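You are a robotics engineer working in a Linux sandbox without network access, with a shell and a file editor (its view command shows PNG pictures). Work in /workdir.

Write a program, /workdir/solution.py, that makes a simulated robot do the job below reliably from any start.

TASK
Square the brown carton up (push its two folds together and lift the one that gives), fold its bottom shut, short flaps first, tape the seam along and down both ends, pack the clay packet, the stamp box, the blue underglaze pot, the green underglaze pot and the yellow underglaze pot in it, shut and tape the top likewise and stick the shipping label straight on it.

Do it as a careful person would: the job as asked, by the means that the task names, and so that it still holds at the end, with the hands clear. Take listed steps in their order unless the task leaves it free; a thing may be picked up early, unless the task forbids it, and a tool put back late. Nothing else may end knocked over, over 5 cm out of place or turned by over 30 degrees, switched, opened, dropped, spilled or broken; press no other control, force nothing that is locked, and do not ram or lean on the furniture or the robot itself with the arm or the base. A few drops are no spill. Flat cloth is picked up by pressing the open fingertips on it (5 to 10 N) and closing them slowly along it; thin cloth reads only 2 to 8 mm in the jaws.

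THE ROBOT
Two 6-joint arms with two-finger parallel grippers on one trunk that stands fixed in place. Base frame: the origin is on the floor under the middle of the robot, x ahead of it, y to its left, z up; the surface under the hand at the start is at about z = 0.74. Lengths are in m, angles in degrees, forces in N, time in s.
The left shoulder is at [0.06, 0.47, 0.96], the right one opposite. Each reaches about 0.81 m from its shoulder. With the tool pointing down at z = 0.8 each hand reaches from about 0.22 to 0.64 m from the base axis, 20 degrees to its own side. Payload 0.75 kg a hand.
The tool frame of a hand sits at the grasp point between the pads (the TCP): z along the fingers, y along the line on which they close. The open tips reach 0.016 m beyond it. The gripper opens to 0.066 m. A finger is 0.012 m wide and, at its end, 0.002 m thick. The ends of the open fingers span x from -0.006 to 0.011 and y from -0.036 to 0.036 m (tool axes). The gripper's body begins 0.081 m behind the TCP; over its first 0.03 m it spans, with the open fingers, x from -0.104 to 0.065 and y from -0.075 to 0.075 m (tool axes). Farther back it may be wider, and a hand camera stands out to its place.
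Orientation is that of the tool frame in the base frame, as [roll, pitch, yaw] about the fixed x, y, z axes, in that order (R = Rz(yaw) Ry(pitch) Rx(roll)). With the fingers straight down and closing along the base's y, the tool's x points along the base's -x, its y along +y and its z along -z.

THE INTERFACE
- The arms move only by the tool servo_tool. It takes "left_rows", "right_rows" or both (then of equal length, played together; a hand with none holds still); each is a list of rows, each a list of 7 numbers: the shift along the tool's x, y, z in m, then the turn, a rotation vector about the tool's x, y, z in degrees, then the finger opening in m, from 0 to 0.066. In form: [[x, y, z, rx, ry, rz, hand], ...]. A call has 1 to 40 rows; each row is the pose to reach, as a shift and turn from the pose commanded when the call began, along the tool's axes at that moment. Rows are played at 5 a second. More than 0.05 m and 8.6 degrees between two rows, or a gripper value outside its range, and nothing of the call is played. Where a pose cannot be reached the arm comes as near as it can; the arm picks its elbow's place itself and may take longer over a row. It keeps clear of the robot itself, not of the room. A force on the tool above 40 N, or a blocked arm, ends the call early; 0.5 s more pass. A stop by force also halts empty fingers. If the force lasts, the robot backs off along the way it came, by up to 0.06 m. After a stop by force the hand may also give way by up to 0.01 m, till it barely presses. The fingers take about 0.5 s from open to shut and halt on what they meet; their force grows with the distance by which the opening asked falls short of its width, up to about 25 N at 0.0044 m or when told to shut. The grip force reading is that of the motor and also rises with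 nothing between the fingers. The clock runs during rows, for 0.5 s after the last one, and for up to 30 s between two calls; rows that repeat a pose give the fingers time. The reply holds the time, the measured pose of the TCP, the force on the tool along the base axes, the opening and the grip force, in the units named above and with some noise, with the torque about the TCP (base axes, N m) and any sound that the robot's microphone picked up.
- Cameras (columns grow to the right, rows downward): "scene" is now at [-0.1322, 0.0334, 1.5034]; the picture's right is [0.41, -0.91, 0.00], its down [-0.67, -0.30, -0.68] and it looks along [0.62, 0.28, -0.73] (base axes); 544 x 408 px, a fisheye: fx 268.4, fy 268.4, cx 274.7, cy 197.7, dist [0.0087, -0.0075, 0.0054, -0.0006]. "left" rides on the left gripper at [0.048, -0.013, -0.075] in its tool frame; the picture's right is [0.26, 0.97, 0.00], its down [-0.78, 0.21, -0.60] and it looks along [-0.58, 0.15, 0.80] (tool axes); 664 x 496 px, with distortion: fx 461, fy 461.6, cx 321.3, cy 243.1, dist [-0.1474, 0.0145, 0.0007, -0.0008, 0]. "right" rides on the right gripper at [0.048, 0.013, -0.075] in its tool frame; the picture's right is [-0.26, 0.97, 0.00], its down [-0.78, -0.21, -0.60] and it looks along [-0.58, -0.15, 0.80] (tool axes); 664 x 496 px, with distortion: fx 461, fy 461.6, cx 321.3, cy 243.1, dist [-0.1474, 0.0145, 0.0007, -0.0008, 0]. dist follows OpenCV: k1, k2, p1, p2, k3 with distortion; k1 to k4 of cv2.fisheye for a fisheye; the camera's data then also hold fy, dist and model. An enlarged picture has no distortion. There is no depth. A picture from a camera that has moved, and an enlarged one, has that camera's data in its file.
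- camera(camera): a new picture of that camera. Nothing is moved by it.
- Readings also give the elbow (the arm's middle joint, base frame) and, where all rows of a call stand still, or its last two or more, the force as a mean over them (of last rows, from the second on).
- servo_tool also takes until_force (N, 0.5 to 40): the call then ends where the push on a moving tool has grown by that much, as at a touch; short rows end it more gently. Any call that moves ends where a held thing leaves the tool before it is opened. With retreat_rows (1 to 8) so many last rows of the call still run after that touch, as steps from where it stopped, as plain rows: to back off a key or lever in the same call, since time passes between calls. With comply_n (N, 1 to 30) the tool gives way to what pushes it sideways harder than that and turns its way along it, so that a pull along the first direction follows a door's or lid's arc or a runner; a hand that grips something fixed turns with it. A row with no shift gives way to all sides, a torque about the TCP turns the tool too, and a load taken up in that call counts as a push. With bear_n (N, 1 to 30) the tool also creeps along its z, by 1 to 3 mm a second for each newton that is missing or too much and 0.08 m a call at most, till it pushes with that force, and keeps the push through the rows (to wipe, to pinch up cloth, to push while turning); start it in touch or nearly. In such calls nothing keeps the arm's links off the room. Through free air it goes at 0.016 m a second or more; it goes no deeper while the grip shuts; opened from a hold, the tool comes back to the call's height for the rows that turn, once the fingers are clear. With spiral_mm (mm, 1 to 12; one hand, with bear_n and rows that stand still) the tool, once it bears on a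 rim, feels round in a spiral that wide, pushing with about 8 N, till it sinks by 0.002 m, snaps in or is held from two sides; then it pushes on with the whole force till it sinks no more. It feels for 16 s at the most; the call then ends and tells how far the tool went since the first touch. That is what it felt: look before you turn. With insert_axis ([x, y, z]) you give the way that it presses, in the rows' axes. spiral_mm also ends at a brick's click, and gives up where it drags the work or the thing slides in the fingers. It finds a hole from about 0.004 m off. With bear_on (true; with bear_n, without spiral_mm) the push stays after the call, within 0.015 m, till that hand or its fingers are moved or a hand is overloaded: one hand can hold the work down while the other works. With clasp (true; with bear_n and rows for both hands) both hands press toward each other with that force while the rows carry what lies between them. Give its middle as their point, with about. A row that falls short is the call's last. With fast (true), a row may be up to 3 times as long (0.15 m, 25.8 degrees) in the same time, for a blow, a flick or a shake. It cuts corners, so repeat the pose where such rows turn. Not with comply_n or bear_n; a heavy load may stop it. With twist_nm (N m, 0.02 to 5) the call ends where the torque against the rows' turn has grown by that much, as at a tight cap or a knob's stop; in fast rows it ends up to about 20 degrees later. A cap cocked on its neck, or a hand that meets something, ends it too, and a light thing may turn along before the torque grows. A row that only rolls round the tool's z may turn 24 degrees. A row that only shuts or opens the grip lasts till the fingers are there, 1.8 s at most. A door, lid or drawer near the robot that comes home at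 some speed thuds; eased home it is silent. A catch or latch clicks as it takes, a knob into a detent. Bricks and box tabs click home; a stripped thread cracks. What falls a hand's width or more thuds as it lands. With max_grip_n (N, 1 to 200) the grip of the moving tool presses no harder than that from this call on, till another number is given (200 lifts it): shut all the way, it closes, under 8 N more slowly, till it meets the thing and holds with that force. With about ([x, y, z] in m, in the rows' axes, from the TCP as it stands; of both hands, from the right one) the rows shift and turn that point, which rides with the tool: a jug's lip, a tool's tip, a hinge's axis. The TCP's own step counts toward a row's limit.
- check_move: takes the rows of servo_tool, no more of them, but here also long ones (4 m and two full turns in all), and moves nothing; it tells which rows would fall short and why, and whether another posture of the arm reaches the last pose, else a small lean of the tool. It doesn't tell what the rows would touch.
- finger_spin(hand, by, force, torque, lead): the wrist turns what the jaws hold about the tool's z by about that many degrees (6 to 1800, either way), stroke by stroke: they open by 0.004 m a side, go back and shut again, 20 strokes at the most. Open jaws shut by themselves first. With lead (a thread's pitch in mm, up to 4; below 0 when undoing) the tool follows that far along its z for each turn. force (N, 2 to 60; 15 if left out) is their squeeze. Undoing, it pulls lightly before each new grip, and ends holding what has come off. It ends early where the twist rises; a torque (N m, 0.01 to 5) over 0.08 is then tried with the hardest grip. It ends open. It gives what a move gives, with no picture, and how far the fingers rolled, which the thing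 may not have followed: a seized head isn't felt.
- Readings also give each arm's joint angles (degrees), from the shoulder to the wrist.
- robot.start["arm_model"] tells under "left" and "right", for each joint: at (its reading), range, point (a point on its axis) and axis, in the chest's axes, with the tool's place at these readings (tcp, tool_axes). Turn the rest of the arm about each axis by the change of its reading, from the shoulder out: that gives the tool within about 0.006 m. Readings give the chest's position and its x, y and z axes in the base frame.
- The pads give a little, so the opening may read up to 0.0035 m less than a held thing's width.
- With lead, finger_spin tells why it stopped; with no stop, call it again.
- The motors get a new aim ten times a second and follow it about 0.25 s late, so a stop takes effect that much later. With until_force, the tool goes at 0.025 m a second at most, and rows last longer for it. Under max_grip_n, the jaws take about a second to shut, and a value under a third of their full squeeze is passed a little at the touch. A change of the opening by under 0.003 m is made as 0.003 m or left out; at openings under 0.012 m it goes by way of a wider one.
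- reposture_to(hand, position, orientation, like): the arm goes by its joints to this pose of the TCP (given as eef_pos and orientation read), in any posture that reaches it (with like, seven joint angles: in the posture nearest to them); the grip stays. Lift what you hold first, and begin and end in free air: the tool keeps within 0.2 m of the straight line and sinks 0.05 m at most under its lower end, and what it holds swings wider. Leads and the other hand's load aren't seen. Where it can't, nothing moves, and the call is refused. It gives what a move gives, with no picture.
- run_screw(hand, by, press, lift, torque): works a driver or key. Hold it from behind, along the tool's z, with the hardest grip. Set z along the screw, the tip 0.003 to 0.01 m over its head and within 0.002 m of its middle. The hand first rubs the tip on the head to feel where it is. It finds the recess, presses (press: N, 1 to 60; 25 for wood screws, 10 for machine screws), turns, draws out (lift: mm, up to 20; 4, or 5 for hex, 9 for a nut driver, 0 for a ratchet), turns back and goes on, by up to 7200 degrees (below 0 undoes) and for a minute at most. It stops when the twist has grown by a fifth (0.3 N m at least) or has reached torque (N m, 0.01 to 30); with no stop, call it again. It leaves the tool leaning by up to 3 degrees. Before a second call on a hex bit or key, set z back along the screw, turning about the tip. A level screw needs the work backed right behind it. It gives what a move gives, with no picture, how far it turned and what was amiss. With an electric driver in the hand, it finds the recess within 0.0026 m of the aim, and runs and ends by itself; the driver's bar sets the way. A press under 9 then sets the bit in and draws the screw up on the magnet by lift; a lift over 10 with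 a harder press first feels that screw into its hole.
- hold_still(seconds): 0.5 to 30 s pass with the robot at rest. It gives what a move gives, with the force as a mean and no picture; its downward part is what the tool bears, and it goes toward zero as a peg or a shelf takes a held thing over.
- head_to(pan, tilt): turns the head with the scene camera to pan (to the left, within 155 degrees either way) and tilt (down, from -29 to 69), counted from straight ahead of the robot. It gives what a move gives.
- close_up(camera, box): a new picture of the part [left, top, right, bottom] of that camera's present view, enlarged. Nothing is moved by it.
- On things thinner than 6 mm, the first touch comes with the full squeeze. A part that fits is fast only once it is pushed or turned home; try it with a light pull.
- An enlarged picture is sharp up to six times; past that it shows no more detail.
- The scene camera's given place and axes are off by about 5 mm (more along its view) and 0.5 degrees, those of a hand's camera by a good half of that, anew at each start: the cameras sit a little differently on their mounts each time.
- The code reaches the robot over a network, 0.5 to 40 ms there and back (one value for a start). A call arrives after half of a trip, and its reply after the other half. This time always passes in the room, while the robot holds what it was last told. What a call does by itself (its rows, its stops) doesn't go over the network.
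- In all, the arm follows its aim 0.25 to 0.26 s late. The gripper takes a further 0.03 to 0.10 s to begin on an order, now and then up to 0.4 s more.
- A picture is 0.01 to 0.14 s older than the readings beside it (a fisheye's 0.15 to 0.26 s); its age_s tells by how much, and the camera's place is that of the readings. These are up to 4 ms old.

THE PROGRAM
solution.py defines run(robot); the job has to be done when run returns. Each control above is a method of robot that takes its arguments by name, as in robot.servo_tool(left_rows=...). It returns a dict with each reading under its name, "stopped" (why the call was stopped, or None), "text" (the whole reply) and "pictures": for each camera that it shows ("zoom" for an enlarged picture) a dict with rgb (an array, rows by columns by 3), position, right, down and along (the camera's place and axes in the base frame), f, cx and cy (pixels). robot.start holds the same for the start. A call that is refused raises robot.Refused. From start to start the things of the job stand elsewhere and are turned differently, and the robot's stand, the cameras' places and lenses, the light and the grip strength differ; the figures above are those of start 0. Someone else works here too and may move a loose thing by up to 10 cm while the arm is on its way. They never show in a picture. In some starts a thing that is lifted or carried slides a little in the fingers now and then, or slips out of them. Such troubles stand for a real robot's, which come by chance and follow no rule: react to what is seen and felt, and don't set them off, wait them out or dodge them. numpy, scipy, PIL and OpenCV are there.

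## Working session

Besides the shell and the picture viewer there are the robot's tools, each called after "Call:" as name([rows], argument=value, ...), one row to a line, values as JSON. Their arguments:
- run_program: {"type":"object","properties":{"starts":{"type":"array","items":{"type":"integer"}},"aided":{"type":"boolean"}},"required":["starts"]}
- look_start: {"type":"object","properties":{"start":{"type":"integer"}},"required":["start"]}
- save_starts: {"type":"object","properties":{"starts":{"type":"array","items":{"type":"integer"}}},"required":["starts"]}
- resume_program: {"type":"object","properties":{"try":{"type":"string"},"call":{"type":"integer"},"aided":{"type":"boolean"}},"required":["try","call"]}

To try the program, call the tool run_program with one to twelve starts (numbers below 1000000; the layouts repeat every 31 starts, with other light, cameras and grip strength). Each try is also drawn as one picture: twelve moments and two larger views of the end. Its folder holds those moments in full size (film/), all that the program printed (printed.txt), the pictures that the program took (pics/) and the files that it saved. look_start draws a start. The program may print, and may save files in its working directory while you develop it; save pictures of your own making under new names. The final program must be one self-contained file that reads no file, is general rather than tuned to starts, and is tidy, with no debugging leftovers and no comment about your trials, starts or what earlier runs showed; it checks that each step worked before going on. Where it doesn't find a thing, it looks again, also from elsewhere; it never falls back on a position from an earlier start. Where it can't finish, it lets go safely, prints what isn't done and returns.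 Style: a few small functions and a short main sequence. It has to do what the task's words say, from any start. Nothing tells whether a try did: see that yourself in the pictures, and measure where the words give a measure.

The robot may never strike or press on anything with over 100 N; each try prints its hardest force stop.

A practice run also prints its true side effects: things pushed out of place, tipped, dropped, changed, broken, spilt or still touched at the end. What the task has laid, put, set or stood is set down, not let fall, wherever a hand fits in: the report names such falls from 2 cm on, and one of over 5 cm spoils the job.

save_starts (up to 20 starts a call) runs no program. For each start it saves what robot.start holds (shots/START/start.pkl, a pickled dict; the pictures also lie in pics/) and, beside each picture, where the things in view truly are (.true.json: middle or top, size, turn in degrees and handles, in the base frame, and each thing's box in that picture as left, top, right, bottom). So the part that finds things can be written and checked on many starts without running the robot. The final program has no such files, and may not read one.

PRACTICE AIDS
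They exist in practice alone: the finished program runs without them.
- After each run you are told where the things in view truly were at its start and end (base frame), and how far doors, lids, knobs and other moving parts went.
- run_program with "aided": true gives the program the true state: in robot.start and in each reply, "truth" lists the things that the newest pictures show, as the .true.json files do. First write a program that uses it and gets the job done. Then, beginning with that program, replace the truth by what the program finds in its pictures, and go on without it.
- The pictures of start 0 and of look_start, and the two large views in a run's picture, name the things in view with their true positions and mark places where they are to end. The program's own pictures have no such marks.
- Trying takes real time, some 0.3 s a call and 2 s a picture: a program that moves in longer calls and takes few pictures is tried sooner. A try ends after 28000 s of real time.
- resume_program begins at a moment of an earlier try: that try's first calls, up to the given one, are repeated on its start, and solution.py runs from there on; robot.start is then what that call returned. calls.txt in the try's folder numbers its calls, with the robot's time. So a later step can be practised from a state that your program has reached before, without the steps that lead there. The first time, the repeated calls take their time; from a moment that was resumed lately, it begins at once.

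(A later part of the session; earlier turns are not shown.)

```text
truly, at the start (base frame, m): brown carton middle [0.465, -0.074, 0.742], turned -99.0 degrees; clay packet middle [0.361, 0.208, 0.759], turned 133.0 degrees; brown carton inside top [0.416, -0.067, 0.818], turned -99.0 degrees; stamp box middle [0.478, 0.199, 0.756], turned 85.0 degrees; blue underglaze pot middle [0.393, 0.317, 0.763], turned 101.0 degrees; green underglaze pot middle [0.444, 0.104, 0.763], turned 153.0 degrees; yellow underglaze pot middle [0.513, 0.293, 0.763], turned -92.0 degrees; shipping label middle [0.654, 0.251, 0.815], turned -80.0 degrees; brown carton left bottom flap middle [0.381, -0.026, 0.748], turned to 0.0 degrees (shut 90.0, open 0.0); brown carton front bottom flap middle [0.372, -0.06, 0.742], turned to 0.0 degrees (shut 90.0, open 0.0); brown carton left wall middle [0.47, -0.04, 0.748], turned to 2.0 degrees (shut 90.0, open 0.0); brown carton back bottom flap middle [0.349, -0.208, 0.751], turned to 0.0 degrees (shut 90.0, open 0.0); brown carton back wall middle [0.442, -0.223, 0.751], turned to 178.0 degrees (shut 90.0, open 0.0); brown carton left top flap middle [0.559, -0.053, 0.748], turned to 0.0 degrees (shut 90.0, open 0.0); brown carton front top flap middle [0.557, -0.088, 0.742], turned to 0.0 degrees (shut 90.0, open 0.0); brown carton back top flap middle [0.535, -0.237, 0.751], turned to 0.0 degrees (shut 90.0, open 0.0)
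truly, at the end (base frame, m): brown carton middle [0.432, -0.045, 0.797], turned -38.0 degrees; yellow underglaze pot middle [0.376, -0.092, 0.768], turned -42.0 degrees; shipping label middle [0.413, -0.089, 0.855], turned -128.0 degrees; middle mould piece middle [0.485, 0.663, 0.779], turned -98.0 degrees; middle mould piece middle [0.55, 0.578, 0.779], turned -85.0 degrees; brown carton back top flap middle [0.366, -0.14, 0.853], turned to 90.2 degrees (shut 90.0, open 0.0); brown carton back wall middle [0.342, -0.17, 0.797], turned to 92.5 degrees (shut 90.0, open 0.0); brown carton right top flap middle [0.444, -0.154, 0.849], turned to 90.7 degrees (shut 90.0, open 0.0); brown carton right wall middle [0.475, -0.177, 0.797], turned to 87.5 degrees (shut 90.0, open 0.0); red tape gun middle [0.594, -0.463, 0.769], turned -11.0 degrees
truly, parts that move: brown carton left bottom flap turns from 90 (shut) to 0 (open) degrees: 0 at the start, -2.2 to 154.8 on the way, 89.7 at the end; brown carton front bottom flap turns from 90 (shut) to 0 (open) degrees: 0 at the start, -32.3 to 90.5 on the way, 90 at the end; brown carton left wall turns from 90 (shut) to 0 (open) degrees: 2 at the start, 2 to 135 on the way, 87.5 at the end; brown carton back bottom flap turns from 90 (shut) to 0 (open) degrees: 0 at the start, -33.9 to 90.5 on the way, 90 at the end; brown carton back wall turns from 90 (shut) to 0 (open) degrees: 178 at the start, 45 to 178 on the way, 92.5 at the end; brown carton left top flap turns from 90 (shut) to 0 (open) degrees: 0 at the start, -84.7 to 155.8 on the way, 93.9 at the end; brown carton front top flap turns from 90 (shut) to 0 (open) degrees: 0 at the start, -123.8 to 90.4 on the way, 90.4 at the end; brown carton back top flap turns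 from 90 (shut) to 0 (open) degrees: 0 at the start, -32.8 to 90.5 on the way, 90.2 at the end

start 1105: the program ran to its end; ended at 1189 s after 585 calls; force stops 0; side effects: none; picture: runs/149_start1105/film.png
truly, at the start (base frame, m): clay packet middle [0.383, 0.138, 0.759], turned -95.0 degrees; brown carton inside top [0.254, -0.195, 0.818], turned -85.0 degrees; stamp box middle [0.445, 0.024, 0.756], turned 112.0 degrees; blue underglaze pot middle [0.277, 0.11, 0.763], turned 5.0 degrees; green underglaze pot middle [0.341, 0.037, 0.763], turned -67.0 degrees; yellow underglaze pot middle [0.493, -0.101, 0.763], turned 43.0 degrees; shipping label middle [0.545, 0.101, 0.815], turned -92.0 degrees; brown carton left wall middle [0.3, -0.155, 0.748], turned to 2.0 degrees (shut 90.0, open 0.0); brown carton left top flap middle [0.39, -0.147, 0.748], turned to 0.0 degrees (shut 90.0, open 0.0); brown carton left bottom flap middle [0.21, -0.163, 0.748], turned to 0.0 degrees (shut 90.0, open 0.0); brown carton front top flap middle [0.397, -0.182, 0.742], turned to 0.0 degrees (shut 90.0, open 0.0); label feeder middle [0.571, 0.1, 0.777], turned -92.0 degrees; brown carton back wall middle [0.316, -0.34, 0.751], turned to 178.0 degrees (shut 90.0, open 0.0); brown carton back top flap middle [0.409, -0.331, 0.751], turned to 0.0 degrees (shut 90.0, open 0.0); brown carton back bottom flap middle [0.223, -0.348, 0.751], turned to 0.0 degrees (shut 90.0, open 0.0)
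truly, at the end (base frame, m): brown carton middle [0.436, -0.045, 0.797], turned -39.0 degrees; yellow underglaze pot middle [0.377, -0.093, 0.768], turned 98.0 degrees; shipping label middle [0.411, -0.085, 0.855], turned -129.0 degrees; middle mould piece middle [0.385, 0.563, 0.779], turned -98.0 degrees; middle mould piece middle [0.45, 0.478, 0.779], turned -85.0 degrees; red wedge middle [0.375, 0.686, 0.797], turned -90.0 degrees; red tape gun middle [0.452, -0.571, 0.769], turned 27.0 degrees; pressure block middle [0.495, 0.565, 0.775], turned -86.0 degrees; brown carton back top flap middle [0.367, -0.138, 0.853], turned to 90.3 degrees (shut 90.0, open 0.0); slip funnel middle [0.375, 0.737, 0.769], turned -90.0 degrees; brown carton back wall middle [0.343, -0.167, 0.797], turned to 91.8 degrees (shut 90.0, open 0.0); brown carton right top flap middle [0.446, -0.153, 0.848], turned to 91.5 degrees (shut 90.0, open 0.0); slip funnel middle [0.375, 0.783, 0.769], turned -90.0 degrees; brown carton right wall middle [0.477, -0.176, 0.797], turned to 88.2 degrees (shut 90.0, open 0.0)
truly, parts that move: brown carton left wall turns from 90 (shut) to 0 (open) degrees: 2 at the start, 2 to 135 on the way, 88.2 at the end; brown carton left top flap turns from 90 (shut) to 0 (open) degrees: 0 at the start, -85.3 to 155.9 on the way, 94 at the end; brown carton left bottom flap turns from 90 (shut) to 0 (open) degrees: 0 at the start, -2.7 to 154.2 on the way, 89.7 at the end; brown carton front top flap turns from 90 (shut) to 0 (open) degrees: 0 at the start, -118.2 to 90.5 on the way, 90.5 at the end; brown carton back wall turns from 90 (shut) to 0 (open) degrees: 178 at the start, 45 to 178 on the way, 91.8 at the end; brown carton back top flap turns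 from 90 (shut) to 0 (open) degrees: 0 at the start, -32.1 to 90.7 on the way, 90.3 at the end; brown carton back bottom flap turns from 90 (shut) to 0 (open) degrees: 0 at the start, -32.2 to 90.6 on the way, 90 at the end; brown carton front bottom flap turns from 90 (shut) to 0 (open) degrees: 0 at the start, -32.2 to 90.8 on the way, 90 at the end

start 1094: the program ran to its end; ended at 27 s after 34 calls; force stops 0; side effects: none; picture: runs/149_start1094/film.png
truly, at the start (base frame, m): brown carton middle [0.363, -0.195, 0.742], turned -86.0 degrees; clay packet middle [0.446, 0.2, 0.759], turned 29.0 degrees; brown carton inside top [0.314, -0.198, 0.818], turned -86.0 degrees; stamp box middle [0.42, -0.003, 0.756], turned 84.0 degrees; blue underglaze pot middle [0.304, 0.158, 0.763], turned 99.0 degrees; green underglaze pot middle [0.534, -0.096, 0.763], turned 158.0 degrees; yellow underglaze pot middle [0.318, 0.009, 0.763], turned -107.0 degrees; shipping label middle [0.624, 0.099, 0.815], turned -82.0 degrees; brown carton left wall middle [0.361, -0.16, 0.748], turned to 2.0 degrees (shut 90.0, open 0.0); brown carton left top flap middle [0.451, -0.154, 0.748], turned to 0.0 degrees (shut 90.0, open 0.0); brown carton left bottom flap middle [0.271, -0.166, 0.748], turned to 0.0 degrees (shut 90.0, open 0.0); brown carton front top flap middle [0.457, -0.188, 0.742], turned to 0.0 degrees (shut 90.0, open 0.0); brown carton front bottom flap middle [0.27, -0.201, 0.742], turned to 0.0 degrees (shut 90.0, open 0.0); brown carton back wall middle [0.373, -0.344, 0.751], turned to 178.0 degrees (shut 90.0, open 0.0); brown carton back top flap middle [0.467, -0.338, 0.751], turned to 0.0 degrees (shut 90.0, open 0.0); brown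 carton back bottom flap middle [0.28, -0.35, 0.751], turned to 0.0 degrees (shut 90.0, open 0.0)
truly, at the end (base frame, m): brown carton middle [0.363, -0.195, 0.742], turned -86.0 degrees; clay packet middle [0.446, 0.2, 0.759], turned 29.0 degrees; brown carton inside top [0.314, -0.198, 0.818], turned -86.0 degrees; stamp box middle [0.42, -0.003, 0.756], turned 84.0 degrees; blue underglaze pot middle [0.304, 0.158, 0.763], turned 99.0 degrees; green underglaze pot middle [0.534, -0.096, 0.763], turned 158.0 degrees; yellow underglaze pot middle [0.318, 0.009, 0.763], turned -107.0 degrees; shipping label middle [0.624, 0.099, 0.815], turned -82.0 degrees; middle mould piece middle [0.435, 0.563, 0.779], turned -98.0 degrees; brown carton back bottom flap middle [0.28, -0.35, 0.751], turned to 0.0 degrees (shut 90.0, open 0.0); brown carton back wall middle [0.373, -0.344, 0.751], turned to 178.0 degrees (shut 90.0, open 0.0); middle mould piece middle [0.5, 0.478, 0.779], turned -85.0 degrees; red tape gun middle [0.468, -0.524, 0.769], turned 12.0 degrees; red wedge middle [0.425, 0.686, 0.797], turned -90.0 degrees; brown carton back top flap middle [0.467, -0.338, 0.751], turned to 0.0 degrees (shut 90.0, open 0.0); pressure block middle [0.545, 0.565, 0.775], turned -86.0 degrees
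truly, parts that move: brown carton left wall turns from 90 (shut) to 0 (open) degrees: 2 at the start, 2 to 2 on the way, 2 at the end; brown carton left top flap turns from 90 (shut) to 0 (open) degrees: 0 at the start, 0 to 0 on the way, 0 at the end; brown carton left bottom flap turns from 90 (shut) to 0 (open) degrees: 0 at the start, 0 to 0 on the way, 0 at the end; brown carton front top flap turns from 90 (shut) to 0 (open) degrees: 0 at the start, 0 to 0 on the way, 0 at the end; brown carton front bottom flap turns from 90 (shut) to 0 (open) degrees: 0 at the start, 0 to 0 on the way, 0 at the end; brown carton back wall turns from 90 (shut) to 0 (open) degrees: 178 at the start, 178 to 178 on the way, 178 at the end; brown carton back top flap turns from 90 (shut) to 0 (open) degrees: 0 at the start, 0 to 0 on the way, 0 at the end; brown carton back bottom flap turns from 90 (shut) to 0 (open) degrees: 0 at the start, 0 to 0 on the way, 0 at the end

start 1010: the program ran to its end; ended at 1247 s after 602 calls; force stops 0; side effects: none; picture: runs/149_start1010/film.png
truly, at the start (base frame, m): brown carton middle [0.464, -0.216, 0.742], turned -69.0 degrees; clay packet middle [0.341, 0.159, 0.759], turned 143.0 degrees; brown carton inside top [0.417, -0.234, 0.818], turned -69.0 degrees; stamp box middle [0.636, -0.091, 0.756], turned 164.0 degrees; blue underglaze pot middle [0.477, 0.08, 0.763], turned -40.0 degrees; green underglaze pot middle [0.531, 0.206, 0.763], turned -95.0 degrees; yellow underglaze pot middle [0.515, -0.021, 0.763], turned 131.0 degrees; shipping label middle [0.633, 0.088, 0.815], turned -90.0 degrees; brown carton left bottom flap middle [0.367, -0.215, 0.748], turned to 0.0 degrees (shut 90.0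, open 0.0); brown carton front bottom flap middle [0.376, -0.249, 0.742], turned to 0.0 degrees (shut 90.0, open 0.0); brown carton left wall middle [0.451, -0.183, 0.748], turned to 2.0 degrees (shut 90.0, open 0.0); brown carton back bottom flap middle [0.429, -0.389, 0.751], turned to 0.0 degrees (shut 90.0, open 0.0); brown carton left top flap middle [0.536, -0.152, 0.748], turned to 0.0 degrees (shut 90.0, open 0.0); brown carton front top flap middle [0.552, -0.183, 0.742], turned to 0.0 degrees (shut 90.0, open 0.0); brown carton back wall middle [0.516, -0.356, 0.751], turned to 178.0 degrees (shut 90.0, open 0.0); brown carton back top flap middle [0.604, -0.324, 0.751], turned to 0.0 degrees (shut 90.0, open 0.0)
truly, at the end (base frame, m): brown carton middle [0.431, -0.048, 0.797], turned -39.0 degrees; yellow underglaze pot middle [0.376, -0.096, 0.766], turned -134.0 degrees; shipping label middle [0.406, -0.093, 0.855], turned -129.0 degrees; middle mould piece middle [0.485, 0.514, 0.779], turned -98.0 degrees; red wedge middle [0.475, 0.636, 0.797], turned -90.0 degrees; middle mould piece middle [0.55, 0.429, 0.779], turned -85.0 degrees; brown carton back top flap middle [0.363, -0.142, 0.853], turned to 90.3 degrees (shut 90.0, open 0.0); red tape gun middle [0.495, -0.632, 0.769], turned -1.0 degrees; brown carton back wall middle [0.339, -0.172, 0.797], turned to 92.5 degrees (shut 90.0, open 0.0); slip funnel middle [0.475, 0.687, 0.769], turned -90.0 degrees; brown carton right top flap middle [0.441, -0.158, 0.849], turned to 90.8 degrees (shut 90.0, open 0.0); pressure block middle [0.595, 0.515, 0.775], turned -86.0 degrees; slip funnel middle [0.475, 0.733, 0.769], turned -90.0 degrees; brown carton right wall middle [0.472, -0.181, 0.797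], turned to 87.5 degrees (shut 90.0, open 0.0)
truly, parts that move: brown carton left bottom flap turns from 90 (shut) to 0 (open) degrees: 0 at the start, -1.8 to 154.1 on the way, 89.7 at the end; brown carton front bottom flap turns from 90 (shut) to 0 (open) degrees: 0 at the start, -30.7 to 90.5 on the way, 90 at the end; brown carton left wall turns from 90 (shut) to 0 (open) degrees: 2 at the start, 2 to 135 on the way, 87.5 at the end; brown carton back bottom flap turns from 90 (shut) to 0 (open) degrees: 0 at the start, -30.4 to 90.5 on the way, 90 at the end; brown carton left top flap turns from 90 (shut) to 0 (open) degrees: 0 at the start, -84.4 to 156.4 on the way, 94.3 at the end; brown carton front top flap turns from 90 (shut) to 0 (open) degrees: 0 at the start, -124.9 to 90.4 on the way, 90.4 at the end; brown carton back wall turns from 90 (shut) to 0 (open) degrees: 178 at the start, 45 to 178 on the way, 92.5 at the end; brown carton back top flap turns from 90 (shut) to 0 (open) degrees: 0 at the start, -29.8 to 90.5 on the way, 90.3 at the end

start 1102: the program ran to its end; ended at 1163 s after 555 calls; force stops 0; side effects: none; picture: runs/149_start1102/film.png
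truly, at the start (base frame, m): clay packet middle [0.441, 0.175, 0.759], turned -16.0 degrees; brown carton inside top [0.386, -0.269, 0.818], turned -6.0 degrees; stamp box middle [0.529, -0.044, 0.756], turned 66.0 degrees; blue underglaze pot middle [0.357, 0.107, 0.763], turned -150.0 degrees; green underglaze pot middle [0.403, 0.012, 0.763], turned 137.0 degrees; yellow underglaze pot middle [0.298, -0.005, 0.763], turned 21.0 degrees; shipping label middle [0.595, 0.135, 0.815], turned -84.0 degrees; brown carton left bottom flap middle [0.347, -0.306, 0.748], turned to 0.0 degrees (shut 90.0, open 0.0); brown carton front bottom flap middle [0.381, -0.313, 0.742], turned to 0.0 degrees (shut 90.0, open 0.0); brown carton left top flap middle [0.366, -0.127, 0.748], turned to 0.0 degrees (shut 90.0, open 0.0); brown carton left wall middle [0.356, -0.216, 0.748], turned to 2.0 degrees (shut 90.0, open 0.0); brown carton front top flap middle [0.401, -0.127, 0.742], turned to 0.0 degrees (shut 90.0, open 0.0); brown carton back bottom flap middle [0.53, -0.329, 0.751], turned to 0.0 degrees (shut 90.0, open 0.0); label feeder middle [0.621, 0.137, 0.777], turned -84.0 degrees; brown carton back wall middle [0.54, -0.236, 0.751], turned to 178.0 degrees (shut 90.0, open 0.0); red tape gun middle [0.441, -0.559, 0.769], turned 15.0 degrees
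truly, at the end (base frame, m): brown carton middle [0.433, -0.047, 0.797], turned -40.0 degrees; yellow underglaze pot middle [0.378, -0.092, 0.766], turned 74.0 degrees; shipping label middle [0.409, -0.086, 0.855], turned -130.0 degrees; middle mould piece middle [0.435, 0.563, 0.779], turned -98.0 degrees; middle mould piece middle [0.5, 0.478, 0.779], turned -85.0 degrees; red tape gun middle [0.446, -0.553, 0.769], turned 15.0 degrees; red wedge middle [0.425, 0.686, 0.797], turned -90.0 degrees; pressure block middle [0.545, 0.565, 0.775], turned -86.0 degrees; brown carton back top flap middle [0.364, -0.139, 0.853], turned to 90.3 degrees (shut 90.0, open 0.0); brown carton back wall middle [0.34, -0.169, 0.797], turned to 92.6 degrees (shut 90.0, open 0.0); brown carton right top flap middle [0.442, -0.156, 0.849], turned to 90.8 degrees (shut 90.0, open 0.0); slip funnel middle [0.425, 0.737, 0.769], turned -90.0 degrees; brown carton right wall middle [0.472, -0.179, 0.797], turned to 87.4 degrees (shut 90.0, open 0.0)
truly, parts that move: brown carton left bottom flap turns from 90 (shut) to 0 (open) degrees: 0 at the start, -1.1 to 153.7 on the way, 89.7 at the end; brown carton front bottom flap turns from 90 (shut) to 0 (open) degrees: 0 at the start, -34 to 90.5 on the way, 90 at the end; brown carton left top flap turns from 90 (shut) to 0 (open) degrees: 0 at the start, -84.8 to 156.4 on the way, 94.3 at the end; brown carton left wall turns from 90 (shut) to 0 (open) degrees: 2 at the start, 2 to 135 on the way, 87.4 at the end; brown carton front top flap turns from 90 (shut) to 0 (open) degrees: 0 at the start, -123.5 to 90.4 on the way, 90.4 at the end; brown carton back bottom flap turns from 90 (shut) to 0 (open) degrees: 0 at the start, -31.4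 to 90.5 on the way, 90 at the end; brown carton back wall turns from 90 (shut) to 0 (open) degrees: 178 at the start, 45 to 178 on the way, 92.6 at the end; brown carton back top flap turns from 90 (shut) to 0 (open) degrees: 0 at the start, -32.2 to 90.5 on the way, 90.3 at the end

start 1060: the program ran to its end; ended at 1160 s after 555 calls; force stops 0; side effects: none; picture: runs/149_start1060/film.png
truly, at the start (base frame, m): brown carton middle [0.409, -0.134, 0.742], turned -70.0 degrees; clay packet middle [0.486, 0.18, 0.759], turned -129.0 degrees; brown carton inside top [0.362, -0.15, 0.818], turned -70.0 degrees; stamp box middle [0.43, 0.047, 0.756], turned -86.0 degrees; blue underglaze pot middle [0.298, 0.125, 0.763], turned 48.0 degrees; green underglaze pot middle [0.39, 0.123, 0.763], turned -71.0 degrees; yellow underglaze pot middle [0.332, 0.046, 0.763], turned 60.0 degrees; shipping label middle [0.587, 0.101, 0.815], turned -87.0 degrees; brown carton back wall middle [0.459, -0.275, 0.751], turned to 178.0 degrees (shut 90.0, open 0.0); brown carton back bottom flap middle [0.371, -0.307, 0.751], turned to 0.0 degrees (shut 90.0, open 0.0); brown carton back top flap middle [0.547, -0.243, 0.751], turned to 0.0 degrees (shut 90.0, open 0.0); brown carton left wall middle [0.397, -0.101, 0.748], turned to 2.0 degrees (shut 90.0, open 0.0); brown carton front bottom flap middle [0.32, -0.165, 0.742], turned to 0.0 degrees (shut 90.0, open 0.0); brown carton front top flap middle [0.497, -0.102, 0.742], turned to 0.0 degrees (shut 90.0, open 0.0); brown carton left bottom flap middle [0.312, -0.131, 0.748], turned to 0.0 degrees (shut 90.0, open 0.0); brown carton left top flap middle [0.481, -0.07, 0.748], turned to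 0.0 degrees (shut 90.0, open 0.0)
truly, at the end (base frame, m): brown carton middle [0.433, -0.04, 0.797], turned -39.0 degrees; yellow underglaze pot middle [0.372, -0.089, 0.768], turned 112.0 degrees; shipping label middle [0.407, -0.082, 0.855], turned -130.0 degrees; middle mould piece middle [0.435, 0.563, 0.779], turned -98.0 degrees; middle mould piece middle [0.5, 0.478, 0.779], turned -85.0 degrees; red wedge middle [0.425, 0.686, 0.797], turned -90.0 degrees; red tape gun middle [0.487, -0.49, 0.769], turned 12.0 degrees; pressure block middle [0.545, 0.565, 0.775], turned -86.0 degrees; brown carton back top flap middle [0.363, -0.133, 0.853], turned to 90.3 degrees (shut 90.0, open 0.0); brown carton back wall middle [0.339, -0.162, 0.797], turned to 91.7 degrees (shut 90.0, open 0.0); brown carton right top flap middle [0.443, -0.149, 0.848], turned to 91.8 degrees (shut 90.0, open 0.0); slip funnel middle [0.425, 0.737, 0.769], turned -90.0 degrees; brown carton right wall middle [0.473, -0.172, 0.797], turned to 88.3 degrees (shut 90.0, open 0.0)
truly, parts that move: brown carton back wall turns from 90 (shut) to 0 (open) degrees: 178 at the start, 45 to 178 on the way, 91.7 at the end; brown carton back bottom flap turns from 90 (shut) to 0 (open) degrees: 0 at the start, -29.9 to 90.6 on the way, 90 at the end; brown carton back top flap turns from 90 (shut) to 0 (open) degrees: 0 at the start, -30.8 to 90.8 on the way, 90.3 at the end; brown carton left wall turns from 90 (shut) to 0 (open) degrees: 2 at the start, 2 to 135 on the way, 88.3 at the end; brown carton front bottom flap turns from 90 (shut) to 0 (open) degrees: 0 at the start, -30.7 to 90.8 on the way, 90 at the end; brown carton front top flap turns from 90 (shut) to 0 (open) degrees: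 0 at the start, -121.5 to 90.5 on the way, 90.5 at the end; brown carton left bottom flap turns from 90 (shut) to 0 (open) degrees: 0 at the start, -1.7 to 154.9 on the way, 89.7 at the end; brown carton left top flap turns from 90 (shut) to 0 (open) degrees: 0 at the start, -84.8 to 156.4 on the way, 94.5 at the end
```

```bash
cd /workdir; python3 dev/s.py 149 | sed 's/#[a-z0-9]*:[0-9]* //g' | cut -c1-900; echo; cat runs/149_start1094/log.txt | cut -c1-200 | tail; echo; tail -32 runs/149_start130/log.txt | cut -c1-170
```

```text
149_start1010 c28/34 c28/33 f f f t37 o96 t92 bbb b bb g [True] b w14,14,14,13 b (0.004) bbbb bbbbb bb b bb g !488 try_gun>gets_through r the held thing left the to; g [True] b w14,14,14,13 bb stuck -5,27 0.4 0.84; 
149_start1021 c31/35 c31/33 f f t35 o95 t92 bbb b bb g [True] b w17,16,15,15 b (-0.002) bbbb bbbbb bb b bb g [True] b w13,13,13,4 b g [True] b w13,13,13,13 bb stuck -8,30 1.2 0.69; 
149_start1030 c24/35 c33/35 f f t38 o99 t92 bbb b bb g [True] b w17,17,17,17 b (0.006) bbbb bbbbb bb b bb g [True] b w16,16,16,16 bb stuck -4,33 -0.8 0.84; 
149_start1040 c35/35 c35/35 f f t33 o97 t90 bbb b bb g [True] b w15,16,15,16 b (0.002) bbbb bbbbb bb b bb g [True] b w16,15,15,16 bb stuck -6,33 -0.0 0.82; 
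149_start1060 c33/33 c35/35 f f t35 o97 t91 bbb b bb g [True] b w15,15,16,15 b (0.006) bbbb bbbbb bb b bb g [True] b w14,14,15,14 bb stuck -3,29 0.0 0.72; 
149_start1089 c34/35 c34/34 f f t3 f f t34 !145 overfold>gets_through r the held thing left the to; o96 t92 bbb b bb g [True] b w15,14,14,14 b (0.001) bbbb bbbbb bb b bb g [True] b w12,12,12,12 bb stuck 2,23 0.0 0.84; 
149_start1094 BLOCKED 14; BLOCKED 24; FAILURE the yellow pot is not to be seen [main, 2388, persist, 2231, true_up, 1057, see_goods, 984, see_good, 989, find, 385]; 
149_start1099 c30/34 c31/33 !46 lift>gets_through l the held thing left the to; f f t38 o96 t90 bbb b bb g [True] b w19,18,19,19 b (0.007) bbbb bbbbb bb b bb g [True] b w17,17,17,17 bb stuck -1,24 0.0 0.84; 
149_start1102 c35/35 c34/34 f f t38 o96 t90 bbb b bb g [True] b w17,16,16,16 b (0.001) bbbb bbbbb bb b bb g [True] b w14,14,14,14 bb stuck -3,31 0.4 0.66; 
149_start1105 c34/35 c34/34 f f f t38 o96 t92 bbb b bb g [True] b w15,15,14,15 b (0.006) bbbb bbbbb bb b bb g [True] b w14,14,14,14 bb stuck -2,29 0.0 0.84; 
149_start130 c33/34 c35/35 f f t39 o97 t92 bbb b bb g [True] b w15,15,14,14 b (0.004) bbbb bbbbb bb b bb g [True] b w14,1,0,1 b g [True] b w14,1,0,1 b g [True] b w13,2,0,1 b g [True] b w14,2,1,1 FAILURE the tape does not hold [main, 2388, persist, 2227, seal, 1857]; 
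149_start133 c34/34 c33/33 f f t35 o93 t92 bbb b bb g [True] b w16,16,15,15 b (-0.002) bbbb bbbbb bb b bb g [True] b w16,16,16,16 bb stuck 1,28 0.0 0.83; 

## cal 6
BLOCKED 14
BLOCKED 24
FAILURE the yellow pot is not to be seen [('main', 2388), ('persist', 2231), ('true_up', 1057), ('see_goods', 984), ('see_good', 989), ('find', 385)]

   ! 718 persist>seal>tape>roll_tape>roll_along_seam>follow>go>gets_through heard: rip
55,12 68,1,9 pv 1 0 true 57,4,12 be 66 ln 3 f -4,-3,4 l:111,-1,-57
   patch score 0.57
719 seen 55,2,12 miss -1,0,-2
   ! 720 persist>seal>tape>roll_tape>roll_along_seam>go>gets_through heard: rip, rip
100,12 61,1,8 pv 0 -1 true 103,5,12 be 59 ln 4 f -5,-3,4 l:111,-1,-57
104,14 60,0,1 pv 1 -1 true 100,3,14 be 57 ln 3 f -2,-3,-5 l:111,-1,-57
110,24 50 pv 0 -1 true 105,3,27 be 48 ln 7 f -3,-2,-4 l:111,-1,-57
112,22 30 pv 0 -1 true 108,4,29 be 27 ln 12 f -5,-4,-4 l:111,-1,-57
   patch score 0.88
724 seen 109,7,22 miss -1,0,-2
109,20 29 pv 1 -1 true 109,11,28 be 26 ln 12 f -5,-5,-4
109,12 28,0,4 pv 0 -1 true 112,9,10 be 26 ln 11 f -5,-4,1
124,12 26,0,4 pv 0 -1 true 128,9,2 be 25 ln 11 f -5,-4,-3
132,-10 17 pv 0 -1 true 130,12,0 be 14 ln 12 f -5,-4,-3
128,-12 14 pv 0 -1 true 126,12,-1 be 11 ln 12 f -4,-3,-3
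126,-15 14,-6 pv 0 0 true 120,10,4 be 9 ln 11 f 10,2,-4
126,-35 19,-6 pv -1 -3 true 116,9,7 be 10 ln 11 f 11,1,1
126,-50 23,-6 pv -2 -6 true 116,9,6 be 11 ln 11 f 12,0,3
   ! 735 persist>seal>tape>roll_tape>roll_down_near_end>go>gets_through heard: rip
126,-47 45,-6 pv -2 -10 true 59,8,11 be 27 ln 5 f 3,5,2
126,-47 60,-4 pv -7 -13 true 62,1,11 be 41 ln -1 f 4,-3,5
   ! 737 persist>seal>tape>roll_tape>roll_down_near_end>go>gets_through heard: rip
170,-40 60 pv -7 4 true 185,-12,-43 be 62 ln -3 f -4,-5,-4
170,70 75 pv -3 2 true 182,1,64 be 75 ln 0 f 0,0,-7
   strip True
   ! 740 persist>seal>tape>put_gun_back>fly>gets_through heard: snap
   back 7,9,0 0
   score 0.113 92,93,86,94
752 box 388,-104,851 139 skew 0 err 1,0 0,-1 92,93,86,94 bt=90 rt=92
   shows 19,15,10,8,12,18,21,22,21,18 14,2,1,1
FAILURE the tape does not hold [('main', 2388), ('persist', 2227), ('seal', 1857)]
```

```bash
cd /workdir; cat dev/p4_tape.py; sed -n '80,120p' dev/dbg.py
```

```text
# ---------------------------------------------------------------- the tape gun

NOSE, GUN_MIDDLE = vec(0.195, 0, -0.029), vec(0.058, 0.01, 0)
PIVOT = 36
# By how much the roller gives way for each newton, as the handle twists in the jaws.
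GIVE = 0.0023
ROLLER_RADIUS = 0.012
GUN_GRIP = Way(vec(0, 0, -0.002), frame(sloped(X, 90 - PIVOT), x=X))


def with_gun(point, place, axes, grip=0, push=None, held=GUN_GRIP):
    """The waypoint that brings that point of the gun to place."""
    return Way(place + axes @ (held.p - point), axes @ held.R, grip, push)


def on_its_nose(grip_point, yaw, tilt, grip=0, push=None):
    """The gun tipped up from where it lies. Up to PIVOT it turns between the fingers of the upright hand."""
    way = with_gun(NOSE, grip_point + rot(Z, yaw) @ NOSE, rot(Z, yaw) @ rot(Y, tilt), grip, push)
    return way._replace(R=rot(Z, yaw) @ rot(Y, max(tilt, PIVOT)) @ GUN_GRIP.R)


def tipping_place(arm, gun):
    """Where, drawn back and turned as little as can be, the wrist can tip the gun up."""
    for change, back in sorted(product(range(-20, 21), np.arange(0, 0.17, 0.02)), key=lambda pair: abs(pair[0]) + 150 * pair[1]):
        place = Place(gun.p - heading(gun.yaw) * back, gun.yaw + change)
        ways = [on_its_nose(gun.p, place.yaw, 0), on_its_nose(*place[:2], 0), on_its_nose(*place[:2], PIVOT), raised(place)]
        joints = [arm.solve(*way[:2]) for way in ways]
        if all(q is not None and q[2] > 32 and q[4] > 0 and abs(q[5]) < 170 and abs(q[5] - joints[0][5]) < 90 for q in joints):
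            return place
    raise Failure('the tape gun is out of reach')


def raised(place):
    way = on_its_nose(*place[:2], 50)
    return way._replace(p=way.p + Z * 0.08 - heading(place.yaw) * 0.03, push=ZERO)


def gun_aloft(box):
    return with_gun(GUN_GRIP.p, vec(0.4, -0.4, 1.14), rot(Z, azimuth(box.t) + 90) @ rot(Y, 55))


def try_gun(bot, gun, place):
    """Take the handle lightly, tip the gun up on its nose, grip it hard and lift it."""
    right, way = bot.right, on_its_nose(gun.p, place.yaw, 0, 0.056)
    bot.swing({right: right.touch(way.p + Z * 0.12, way.R, 0.056)})
    bot.fly({right: way._replace(p=way.p + Z * 0.055)})
    if not (bot.gets_through({right: way}, 0.05, until_force=20) and bot.gets_through({right: [Way(grip=0)] * 7}, max_grip_n=12) and 0.018 < right.width < 0.031):
        return False
    bot.move({right: [on_its_nose(*place[:2], tilt, 0, Z * 2.5) for tilt in (1, 12, 24, PIVOT)]}, 0.06)
    bot.move({right: [Way()] * 4}, max_grip_n=200)
    right.hold(4.5, *(GUN_GRIP.R.T @ (point - GUN_GRIP.p) for point in (GUN_MIDDLE, ROLLER)))
    with suppress(Dropped):
        bot.fly({right: raised(place)}, 0.1)
    return right.width > 0.015


def take_gun(bot, bench):
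    right = bot.right
    for _ in range(5):
        gun = bench.gun
        place = tipping_place(right, gun)
        log('   gun', mm(gun.p), round(gun.yaw), mm(place.p - gun.p), round(place.yaw - gun.yaw))
        if try_gun(bot, gun, place):
            bot.move({bot.left: Way()})  # a stop of one arm also takes the other's push away
            return bot.swing({right: gun_aloft(bench.box)})
        let_go(bot, right, 0.056, TABLE + 0.16)
        bot.rest(right)
        bench.see_gun()
    raise Failure('the tape gun cannot be picked up')


def stand_gun_on_nose(bot, place):
    """A gun that has swung down between the fingers meets the table early; it is tipped back and brought again."""
    right = bot.right
    for _ in range(3):
        bot.swing({right: raised(place)})
        if bot.gets_through({right: on_its_nose(*place[:2], PIVOT, 0, -Z * 2)}, 0.06, until_force=18):
            return
        height = right.p[2] - TABLE
        arc = [(heading(place.yaw) * sin(a) + Z * (1 - cos(a))) * height * 0.8 for a in (15, 30, 45, 55)]
        bot.move({right: [Way(right.p - back, right.R, 0, -Z * 3) for back in arc]}, 0.06)
        bot.move({right: Way(right.goal.p + Z * 0.06, push=ZERO)})


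def put_gun_back(bot, bench, home):
    right, place = bot.right, tipping_place(bot.right, home)
    bot.fly({right: gun_aloft(bench.box)})
    stand_gun_on_nose(bot, place)
    right.hold(0, ZERO, ZERO)
    bot.move({right: [on_its_nose(*place[:2], tilt, 0, -Z * 2) for tilt in (PIVOT, PIVOT, PIVOT, 24, 12, 0, 0)]
              + [on_its_nose(home.p, place.yaw, 0, 0, ZERO)]}, 0.06, max_grip_n=12)
    bot.move({right: [Way(grip=0.05)] * 3}, max_grip_n=200)
    bot.fly({right: right.touch(right.goal.p + Z * 0.12, right.goal.R)})
    bot.rest(right)
    bench.see_gun()
    log('   back', mm(bench.gun.p - home.p), round(bench.gun.yaw - home.yaw))


class Roller:
    """Steers the gun's roller in the carton's axes: along the seam, across it and up."""

    def __init__(self, bot, box):
        self.bot, self.arm, self.top = bot, bot.right, box.top
        self.axes = np.column_stack([box.t, box.s, Z])
        self.held, self.aim, self.aside = GUN_GRIP, ZERO, 0.0
        self.miss = Z * (box.top[2] - BOTTOM_UP) * 0.045  # the arm sags the more, the lower it reaches
        self.swivel(-7)

    def way(self, along, up, pitch, ahead=0, down=0):
        """The handle is raised by pitch. Where the arm's reach needs it, the gun leans or is less pitched."""
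        t, s, _ = self.axes.T
        self.aim, push = self.top + self.axes @ (along, self.aside, up), t * ahead - Z * down
        for ease in np.linspace(0, 1, 60):
            angle = np.interp(ease, (0.2, 1), (pitch, 80))
            lean = np.interp(pitch, (30, 45, 60, 110), (12, 9, 3, 0)) + min(6, 30 * ease)
            axes = frame(-s, x=-t * cos(angle) - Z * sin(angle)) @ rot(Y, lean)
            soft = axes @ unit(np.cross(Z, ROLLER))
            way = with_gun(ROLLER, self.aim - self.axes @ self.miss + soft * (soft @ push) * GIVE, axes, 0, push, self.held)
            if norm(way.p - way.R @ Z * HAND - self.arm.shoulder) < 0.592:
                break
        return way

    def go(self, *poses, speed=0.045):
        """What is heard on the way: tape that comes off the roll rips, and snaps where it parts."""
        self.bot.heard = []
        for pose in poses:
            if not self.bot.gets_through({self.arm: [self.way(*pose)]}, speed):
                raise Astray('the tape gun is stuck')
            rep(self.bot, Box(self.top, *self.axes.T[:2]), mm(pose[:2]) + ' ' + ii(pose[2:]))
        return self.bot.heard

    def hangs(self, held):
        self.held, self.arm.lever = held, held.R.T @ (ROLLER - held.p)

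    def swivel(self, degrees):
        """Take the gun to have turned between the fingers."""
        self.hangs(self.held._replace(R=rot(Y, degrees) @ self.held.R))

    def gun_axes(self):
        return self.arm.R @ self.held.R.T

    def hangs_well(self):
        """Bring the gun over the far edge, and measure how it hangs from the hand."""
        arm = self.arm
        self.bot.fly({arm: self.way(-0.11, 0.05, 110)}, 0.1)
        axes = self.gun_axes()
        origin = arm.p - axes @ self.held.p
        seen = find_held_gun(self.bot.zoom(origin + axes @ X * 0.11, 0.135), origin, axes, self.held.p)
        if seen:
            origin, axes = seen
            self.hangs(Way(axes.T @ (arm.p - origin), axes.T @ arm.R))
            log(self.bot.n, 'seen', mm((origin + axes @ ROLLER - self.top) @ self.axes), 'held', mm(self.held.p - GUN_GRIP.p), ii(rotvec(GUN_GRIP.R @ self.held.R.T)))
        return bool(seen)

    def seen_off(self, finder, up=0.0):
        """How far the roller is seen to be from its aim; zero where it is hidden."""
        shift = finder(self.bot.zoom(self.aim, 0.13), self.aim + Z * up, self.gun_axes())
        log(self.bot.n, 'seen', shift is not None and mm((self.aim + shift - self.top) @ self.axes), 'miss', mm(self.miss))
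        return ZERO if shift is None else shift @ self.axes

    def sunk(self):
        """How much lower than expected the roller has found the carton."""
        arm = self.arm
        return (arm.goal.p - arm.p + (arm.goal.R - arm.R) @ arm.lever)[2]

    def land(self):
        """Hop over the far edge and bear on the top; higher and farther in, if the roller goes down beside it."""
        sounds = []
        for along, hop in ((-0.094, 0.03), (-0.086, 0.039), (-0.078, 0.048)):
            sounds += self.go((-0.12, hop + 0.008, 116), (along, hop, 108))
            ahead, across, _ = self.seen_off(roller_shift, -0.009)
            self.swivel(-0.9 * np.degrees(across / ROLLER[0]))
            sounds += self.go(*[(along + np.clip(-ahead - 0.008, 0, 0.014), *pose) for pose in ((hop - 0.002, 107), (ROLLER_RADIUS, 103, 1, 9))])
            log('   sunk', round(self.sunk(), 4))
            if self.sunk() < 0.009:
                return sounds
        raise Astray('the roller misses the top')

    def follow(self, along, pitch, share=0.0):
        """Roll on along the top. The height felt, the way off the seam and that share of the lag are made up for."""
        sounds = self.go((along, ROLLER_RADIUS, pitch, 1, 9))
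        off = self.seen_off(roller_shift) + Z * self.sunk()
        if off[2] > 0.015 or off[0] < -0.035:
            raise Astray('the roller has caught')
        self.miss = self.miss + off * (share, 0, 0.7)
        self.swivel(-0.7 * np.degrees(off[1] / ROLLER[0]))
        return sounds


def roll_up_far_end(roller):
    roller.bot.fly({roller.arm: roller.way(-0.11, 0.05, 110)}, 0.05)
    roller.go((-0.155, 0.04, 115), (-0.15, -0.042, 134), speed=0.1)
    roller.go((-0.126, -0.042, 134), (-0.125, -0.032, 134, 9))
    return roller.go((-0.125, 0.008, 130, 8))


def roll_along_seam(roller, left):
    """The left hand lets go of the flaps once the tape holds them, and then presses the carton to the table."""
    bot, top, (t, s, _) = roller.bot, roller.top, roller.axes.T
    slant, spot = frame(sloped(rot(Z, -54) @ -t, 48), x=-Z), top - t * 0.03 + s * 0.03
    sounds = roller.go((-0.125, 0.014, 124, 1)) + roller.land()
    sounds += roller.follow(-0.075, 99) + roller.follow(-0.05, 93) + roller.follow(-0.015, 84)
    away = [Way(left.goal.p + Z * 0.03 + t * 0.02), Way(left.goal.p + Z * 0.05 + t * 0.06 + s * 0.12)]
    bot.fly({left: [Way(push=ZERO), *away, left.touch(top + s * 0.16 + Z * 0.05, slant, 0)]})
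    roller.aside = 0.003
    sounds += roller.follow(0.02, 76, 0.5) + roller.follow(0.055, 68, 0.9)
    sounds += roller.go((0.1, ROLLER_RADIUS, 61, 1, 8), (0.104, 0.014, 60, 0, 1), (0.11, 0.024, 50), (0.112, 0.022, 30))
    roller.miss = roller.miss + np.clip(roller.seen_off(hub_shift), (-0.03, 0, 0), (0.005, 0, 0))
    roller.aside = 0.009
    bot.fly({left: left.touch(spot + Z * 0.04, slant)})
    bot.move({left: [left.touch(spot + Z * 0.003, slant, 0, -Z * 7), Way(push=t * 2.5 - Z * 11)]}, 0.04)
    return sounds


def roll_down_near_end(roller):
    """What is heard till the roller has run down the wall. The blade then parts the tape."""
    sounds = roller.go((0.109, 0.02, 29), (0.109, ROLLER_RADIUS, 28, 0, 4), (0.124, ROLLER_RADIUS, 26, 0, 4),
                       (0.132, -0.01, 17), (0.128, -0.012, 14), (0.126, -0.015, 14, -6), (0.126, -0.035, 19, -6))
    roller.go((0.126, -0.05, 23, -6), (0.126, -0.047, 45, -6), (0.126, -0.047, 60, -4))
    roller.go((0.17, -0.04, 60), (0.17, 0.07, 75), speed=0.1)
    return sounds


def roll_tape(roller):
    """One strip from end to end. True if it was heard to come off the roll from the start, and in one piece."""
    bot, (left, right) = roller.bot, roller.bot.arms
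    try:
        start = roll_up_far_end(roller)
        if 'rip' not in start:
            raise Astray('the tape has not taken hold')
        whole = 'snap' not in start + roll_along_seam(roller, left) + roll_down_near_end(roller)
    except Astray:
        log('   again', sys.exc_info()[1])
        drawn = right.p - roller.gun_axes() @ X * 0.04
        bot.move({right: [Way(right.p, right.R, 0, ZERO), Way(drawn), right.touch(drawn + Z * 0.08, right.R)]}, 0.06)
        whole = False
    drawn = left.goal.p - left.goal.R @ Z * 0.025
    bot.fly({left: [Way(push=ZERO), Way(drawn), Way(grip=0.05), Way(drawn + Z * 0.07 + Y * 0.12)]}, 0.1)
    log('   strip', whole)
    return whole


def tape(bot, bench):
    """One stroke of the gun over the flaps that the left hand holds shut. True if it went well."""
    box = bench.box._replace(top=bench.box.top + Z * BOARD)
    if norm(bench.gun.p - bench.see_gun().p) > 0.025:
        bench.gun_home = bench.gun
    for _ in range(3):
        try:
            take_gun(bot, bench)
            roller = Roller(bot, box)
            if roller.hangs_well():
                return roll_tape(roller)
        except Dropped:
            let_go(bot, bot.right, OPEN, BOTTOM_UP + 0.15)
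            raise Blocked('the tape gun slips out of the hand') from None
        finally:
            if bot.right.weight:
                put_gun_back(bot, bench, bench.gun_home)
    raise Failure('the tape gun does not stay in the hand')


def is_taped(bot, box):
    """Whether the long flaps lie shut under tape that runs down both ends. The hand's camera looks at the far one."""
    if min(box.flaps[::2]) < 78 or not tape_shows(bot.zoom(box.top, 0.16), box):
        return False
    right, axes = bot.right, frame(sloped(box.t, 80), x=-box.t)
    bot.swing({right: right.touch(box.top - box.t * 0.21 + Z * 0.03, axes, OPEN, ZERO)})
    return far_tape_shows(bot.picture(right), box)


def seal(bot, bench):
    """Shut the long flaps and tape them, till a whole strip holds them."""
    for strips in range(1, 5):
        slide_to(bot, bench, bench.station(bench.box.top[2]))
        shut_long_flaps(bot, bench)
        whole, box = tape(bot, bench), bench.see_box(90, 90)
        if (whole or strips > 2) and is_taped(bot, box):
            return
    raise Failure('the tape does not hold')
    h=np.array(g['handles'][0]); d=unit(np.array(g['centre'])-h); G0=R.R@GUN_GRIP.R.T; gz=unit(np.cross(d,G0[:,1])); gx=cos(11)*d-sin(11)*np.cross(gz,d); gy=np.cross(gz,gx)
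    e=d@R.R; log(k,'pv',round(54-np.degrees(np.arctan2(e[0],e[2]))),round(np.degrees(np.arcsin(e[1]))+11),'true',B(h+gx*.235+gy*ROLLER[1]),'be',round(np.degrees(np.arctan2(-gx[2],-gx@box.t))),'ln',round(np.degrees(np.arcsin(gx@box.s))),'f',ii([R.force@a for a in(box.t,box.s,Z)]),*[n[0]+':'+B(T['brown carton '+n+' wall']['centre']) for n in('left',) if 'brown carton '+n+' wall' in T],*[x for x in ang.split() if 5<int(x[3:])<87])
def loadpic(f):
    p = json.load(open(f[:-4] + '.json')); p['rgb'] = cv2.imread(f)[..., ::-1].copy()
    for k in ('position', 'right', 'down', 'along'): p[k] = np.array(p[k])
    return p
def run(api):
    b = Robot(api)
    try: main(b)
    except Failure as e:
        import traceback; log('FAILURE', e, [(f.name, f.lineno) for f in traceback.extract_tb(e.__traceback__)][1:])
    finally: b.save()
def true_goods(b):
    b.snap(); out={}
    for k,t in b.truth().items():
        n=k.replace(' underglaze','')
        if n in GOODS: out[n]=Place(np.array(t['centre']),t['yaw'] if 'pot' not in n else 90)
    return out
def true_box(b,z=None,near=110):
    b.snap(); T=b.truth(); C=lambda n:T.get('brown carton'+n) and np.array(T['brown carton'+n]['centre'])
    f,k,l,r=C(''),C(' back wall'),C(' left wall'),C(' right wall')
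    if f is not None and k is not None: c=(f+k)/2; az=azimuth(f-k)+90
    elif l is not None and r is not None: c=(l+r)/2; az=azimuth(l-r)
    else: log('   no walls',[n for n in T if 'carton' in n]); return Box(*b.mem['box'])
    box=box_at(level(c,z or c[2]+.052),near+wrap(az-near,180)); b.mem['box']=tuple(box); log('   box',mm(box.top),round(azimuth(box.t),1),'c',mm(c),*([round(azimuth(l-r)%180,1)] if l is not None and r is not None else [])); return box
def true_roller(b,box):
    b.snap(); R=b.right; g=b.truth().get('red tape gun')
    h=np.array(g['handles'][0]); d=unit(np.array(g['centre'])-h); G0=R.R@GUN_GRIP.R.T; gz=unit(np.cross(d,G0[:,1])); gx=cos(11)*d-sin(11)*np.cross(gz,d); gy=np.cross(gz,gx)
    return (h+gx*.235+gy*ROLLER[1]-box.top)@np.column_stack([box.t,box.s,Z])

def _tube(b):
    T=b.truth(); t=T.get('brown carton'); a=[(x['now'] if 'back' not in k else 180-x['now']) for k,x in T.items() if k.endswith('wall') and 'now' in x]
    return t and a and Tube(level(t['centre'],TABLE),t['yaw'],a[0])
def _box(T,guess):
    C=lambda n:T.get('brown carton'+n) and np.array(T['brown carton'+n]['centre']); y=(T.get('brown carton') or T.get('brown carton inside') or {}).get('yaw')
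    a=[(x['now'] if 'back' not in k else 180-x['now']) for k,x in T.items() if k.endswith('wall') and 'now' in x]
    if y is None or not a: return None
    up=1 if guess.top[2]>.9 else -1; u=heading(y); n=heading(y+90*up); v=heading(y+a[0]*up)
    cs=[c+d for c,d in((C(''),v*.075+n*.00175),(C(' back wall'),-v*.075-n*.00175),(C(' left wall'),u*.1117),(C(' right wall'),-u*.1117)) if c is not None]
    A=lambda v,near:v*np.sign(v@near)
    return Box(level(np.mean(cs,axis=0),guess.top[2]),A(u,guess.t),A(v,guess.s))
```

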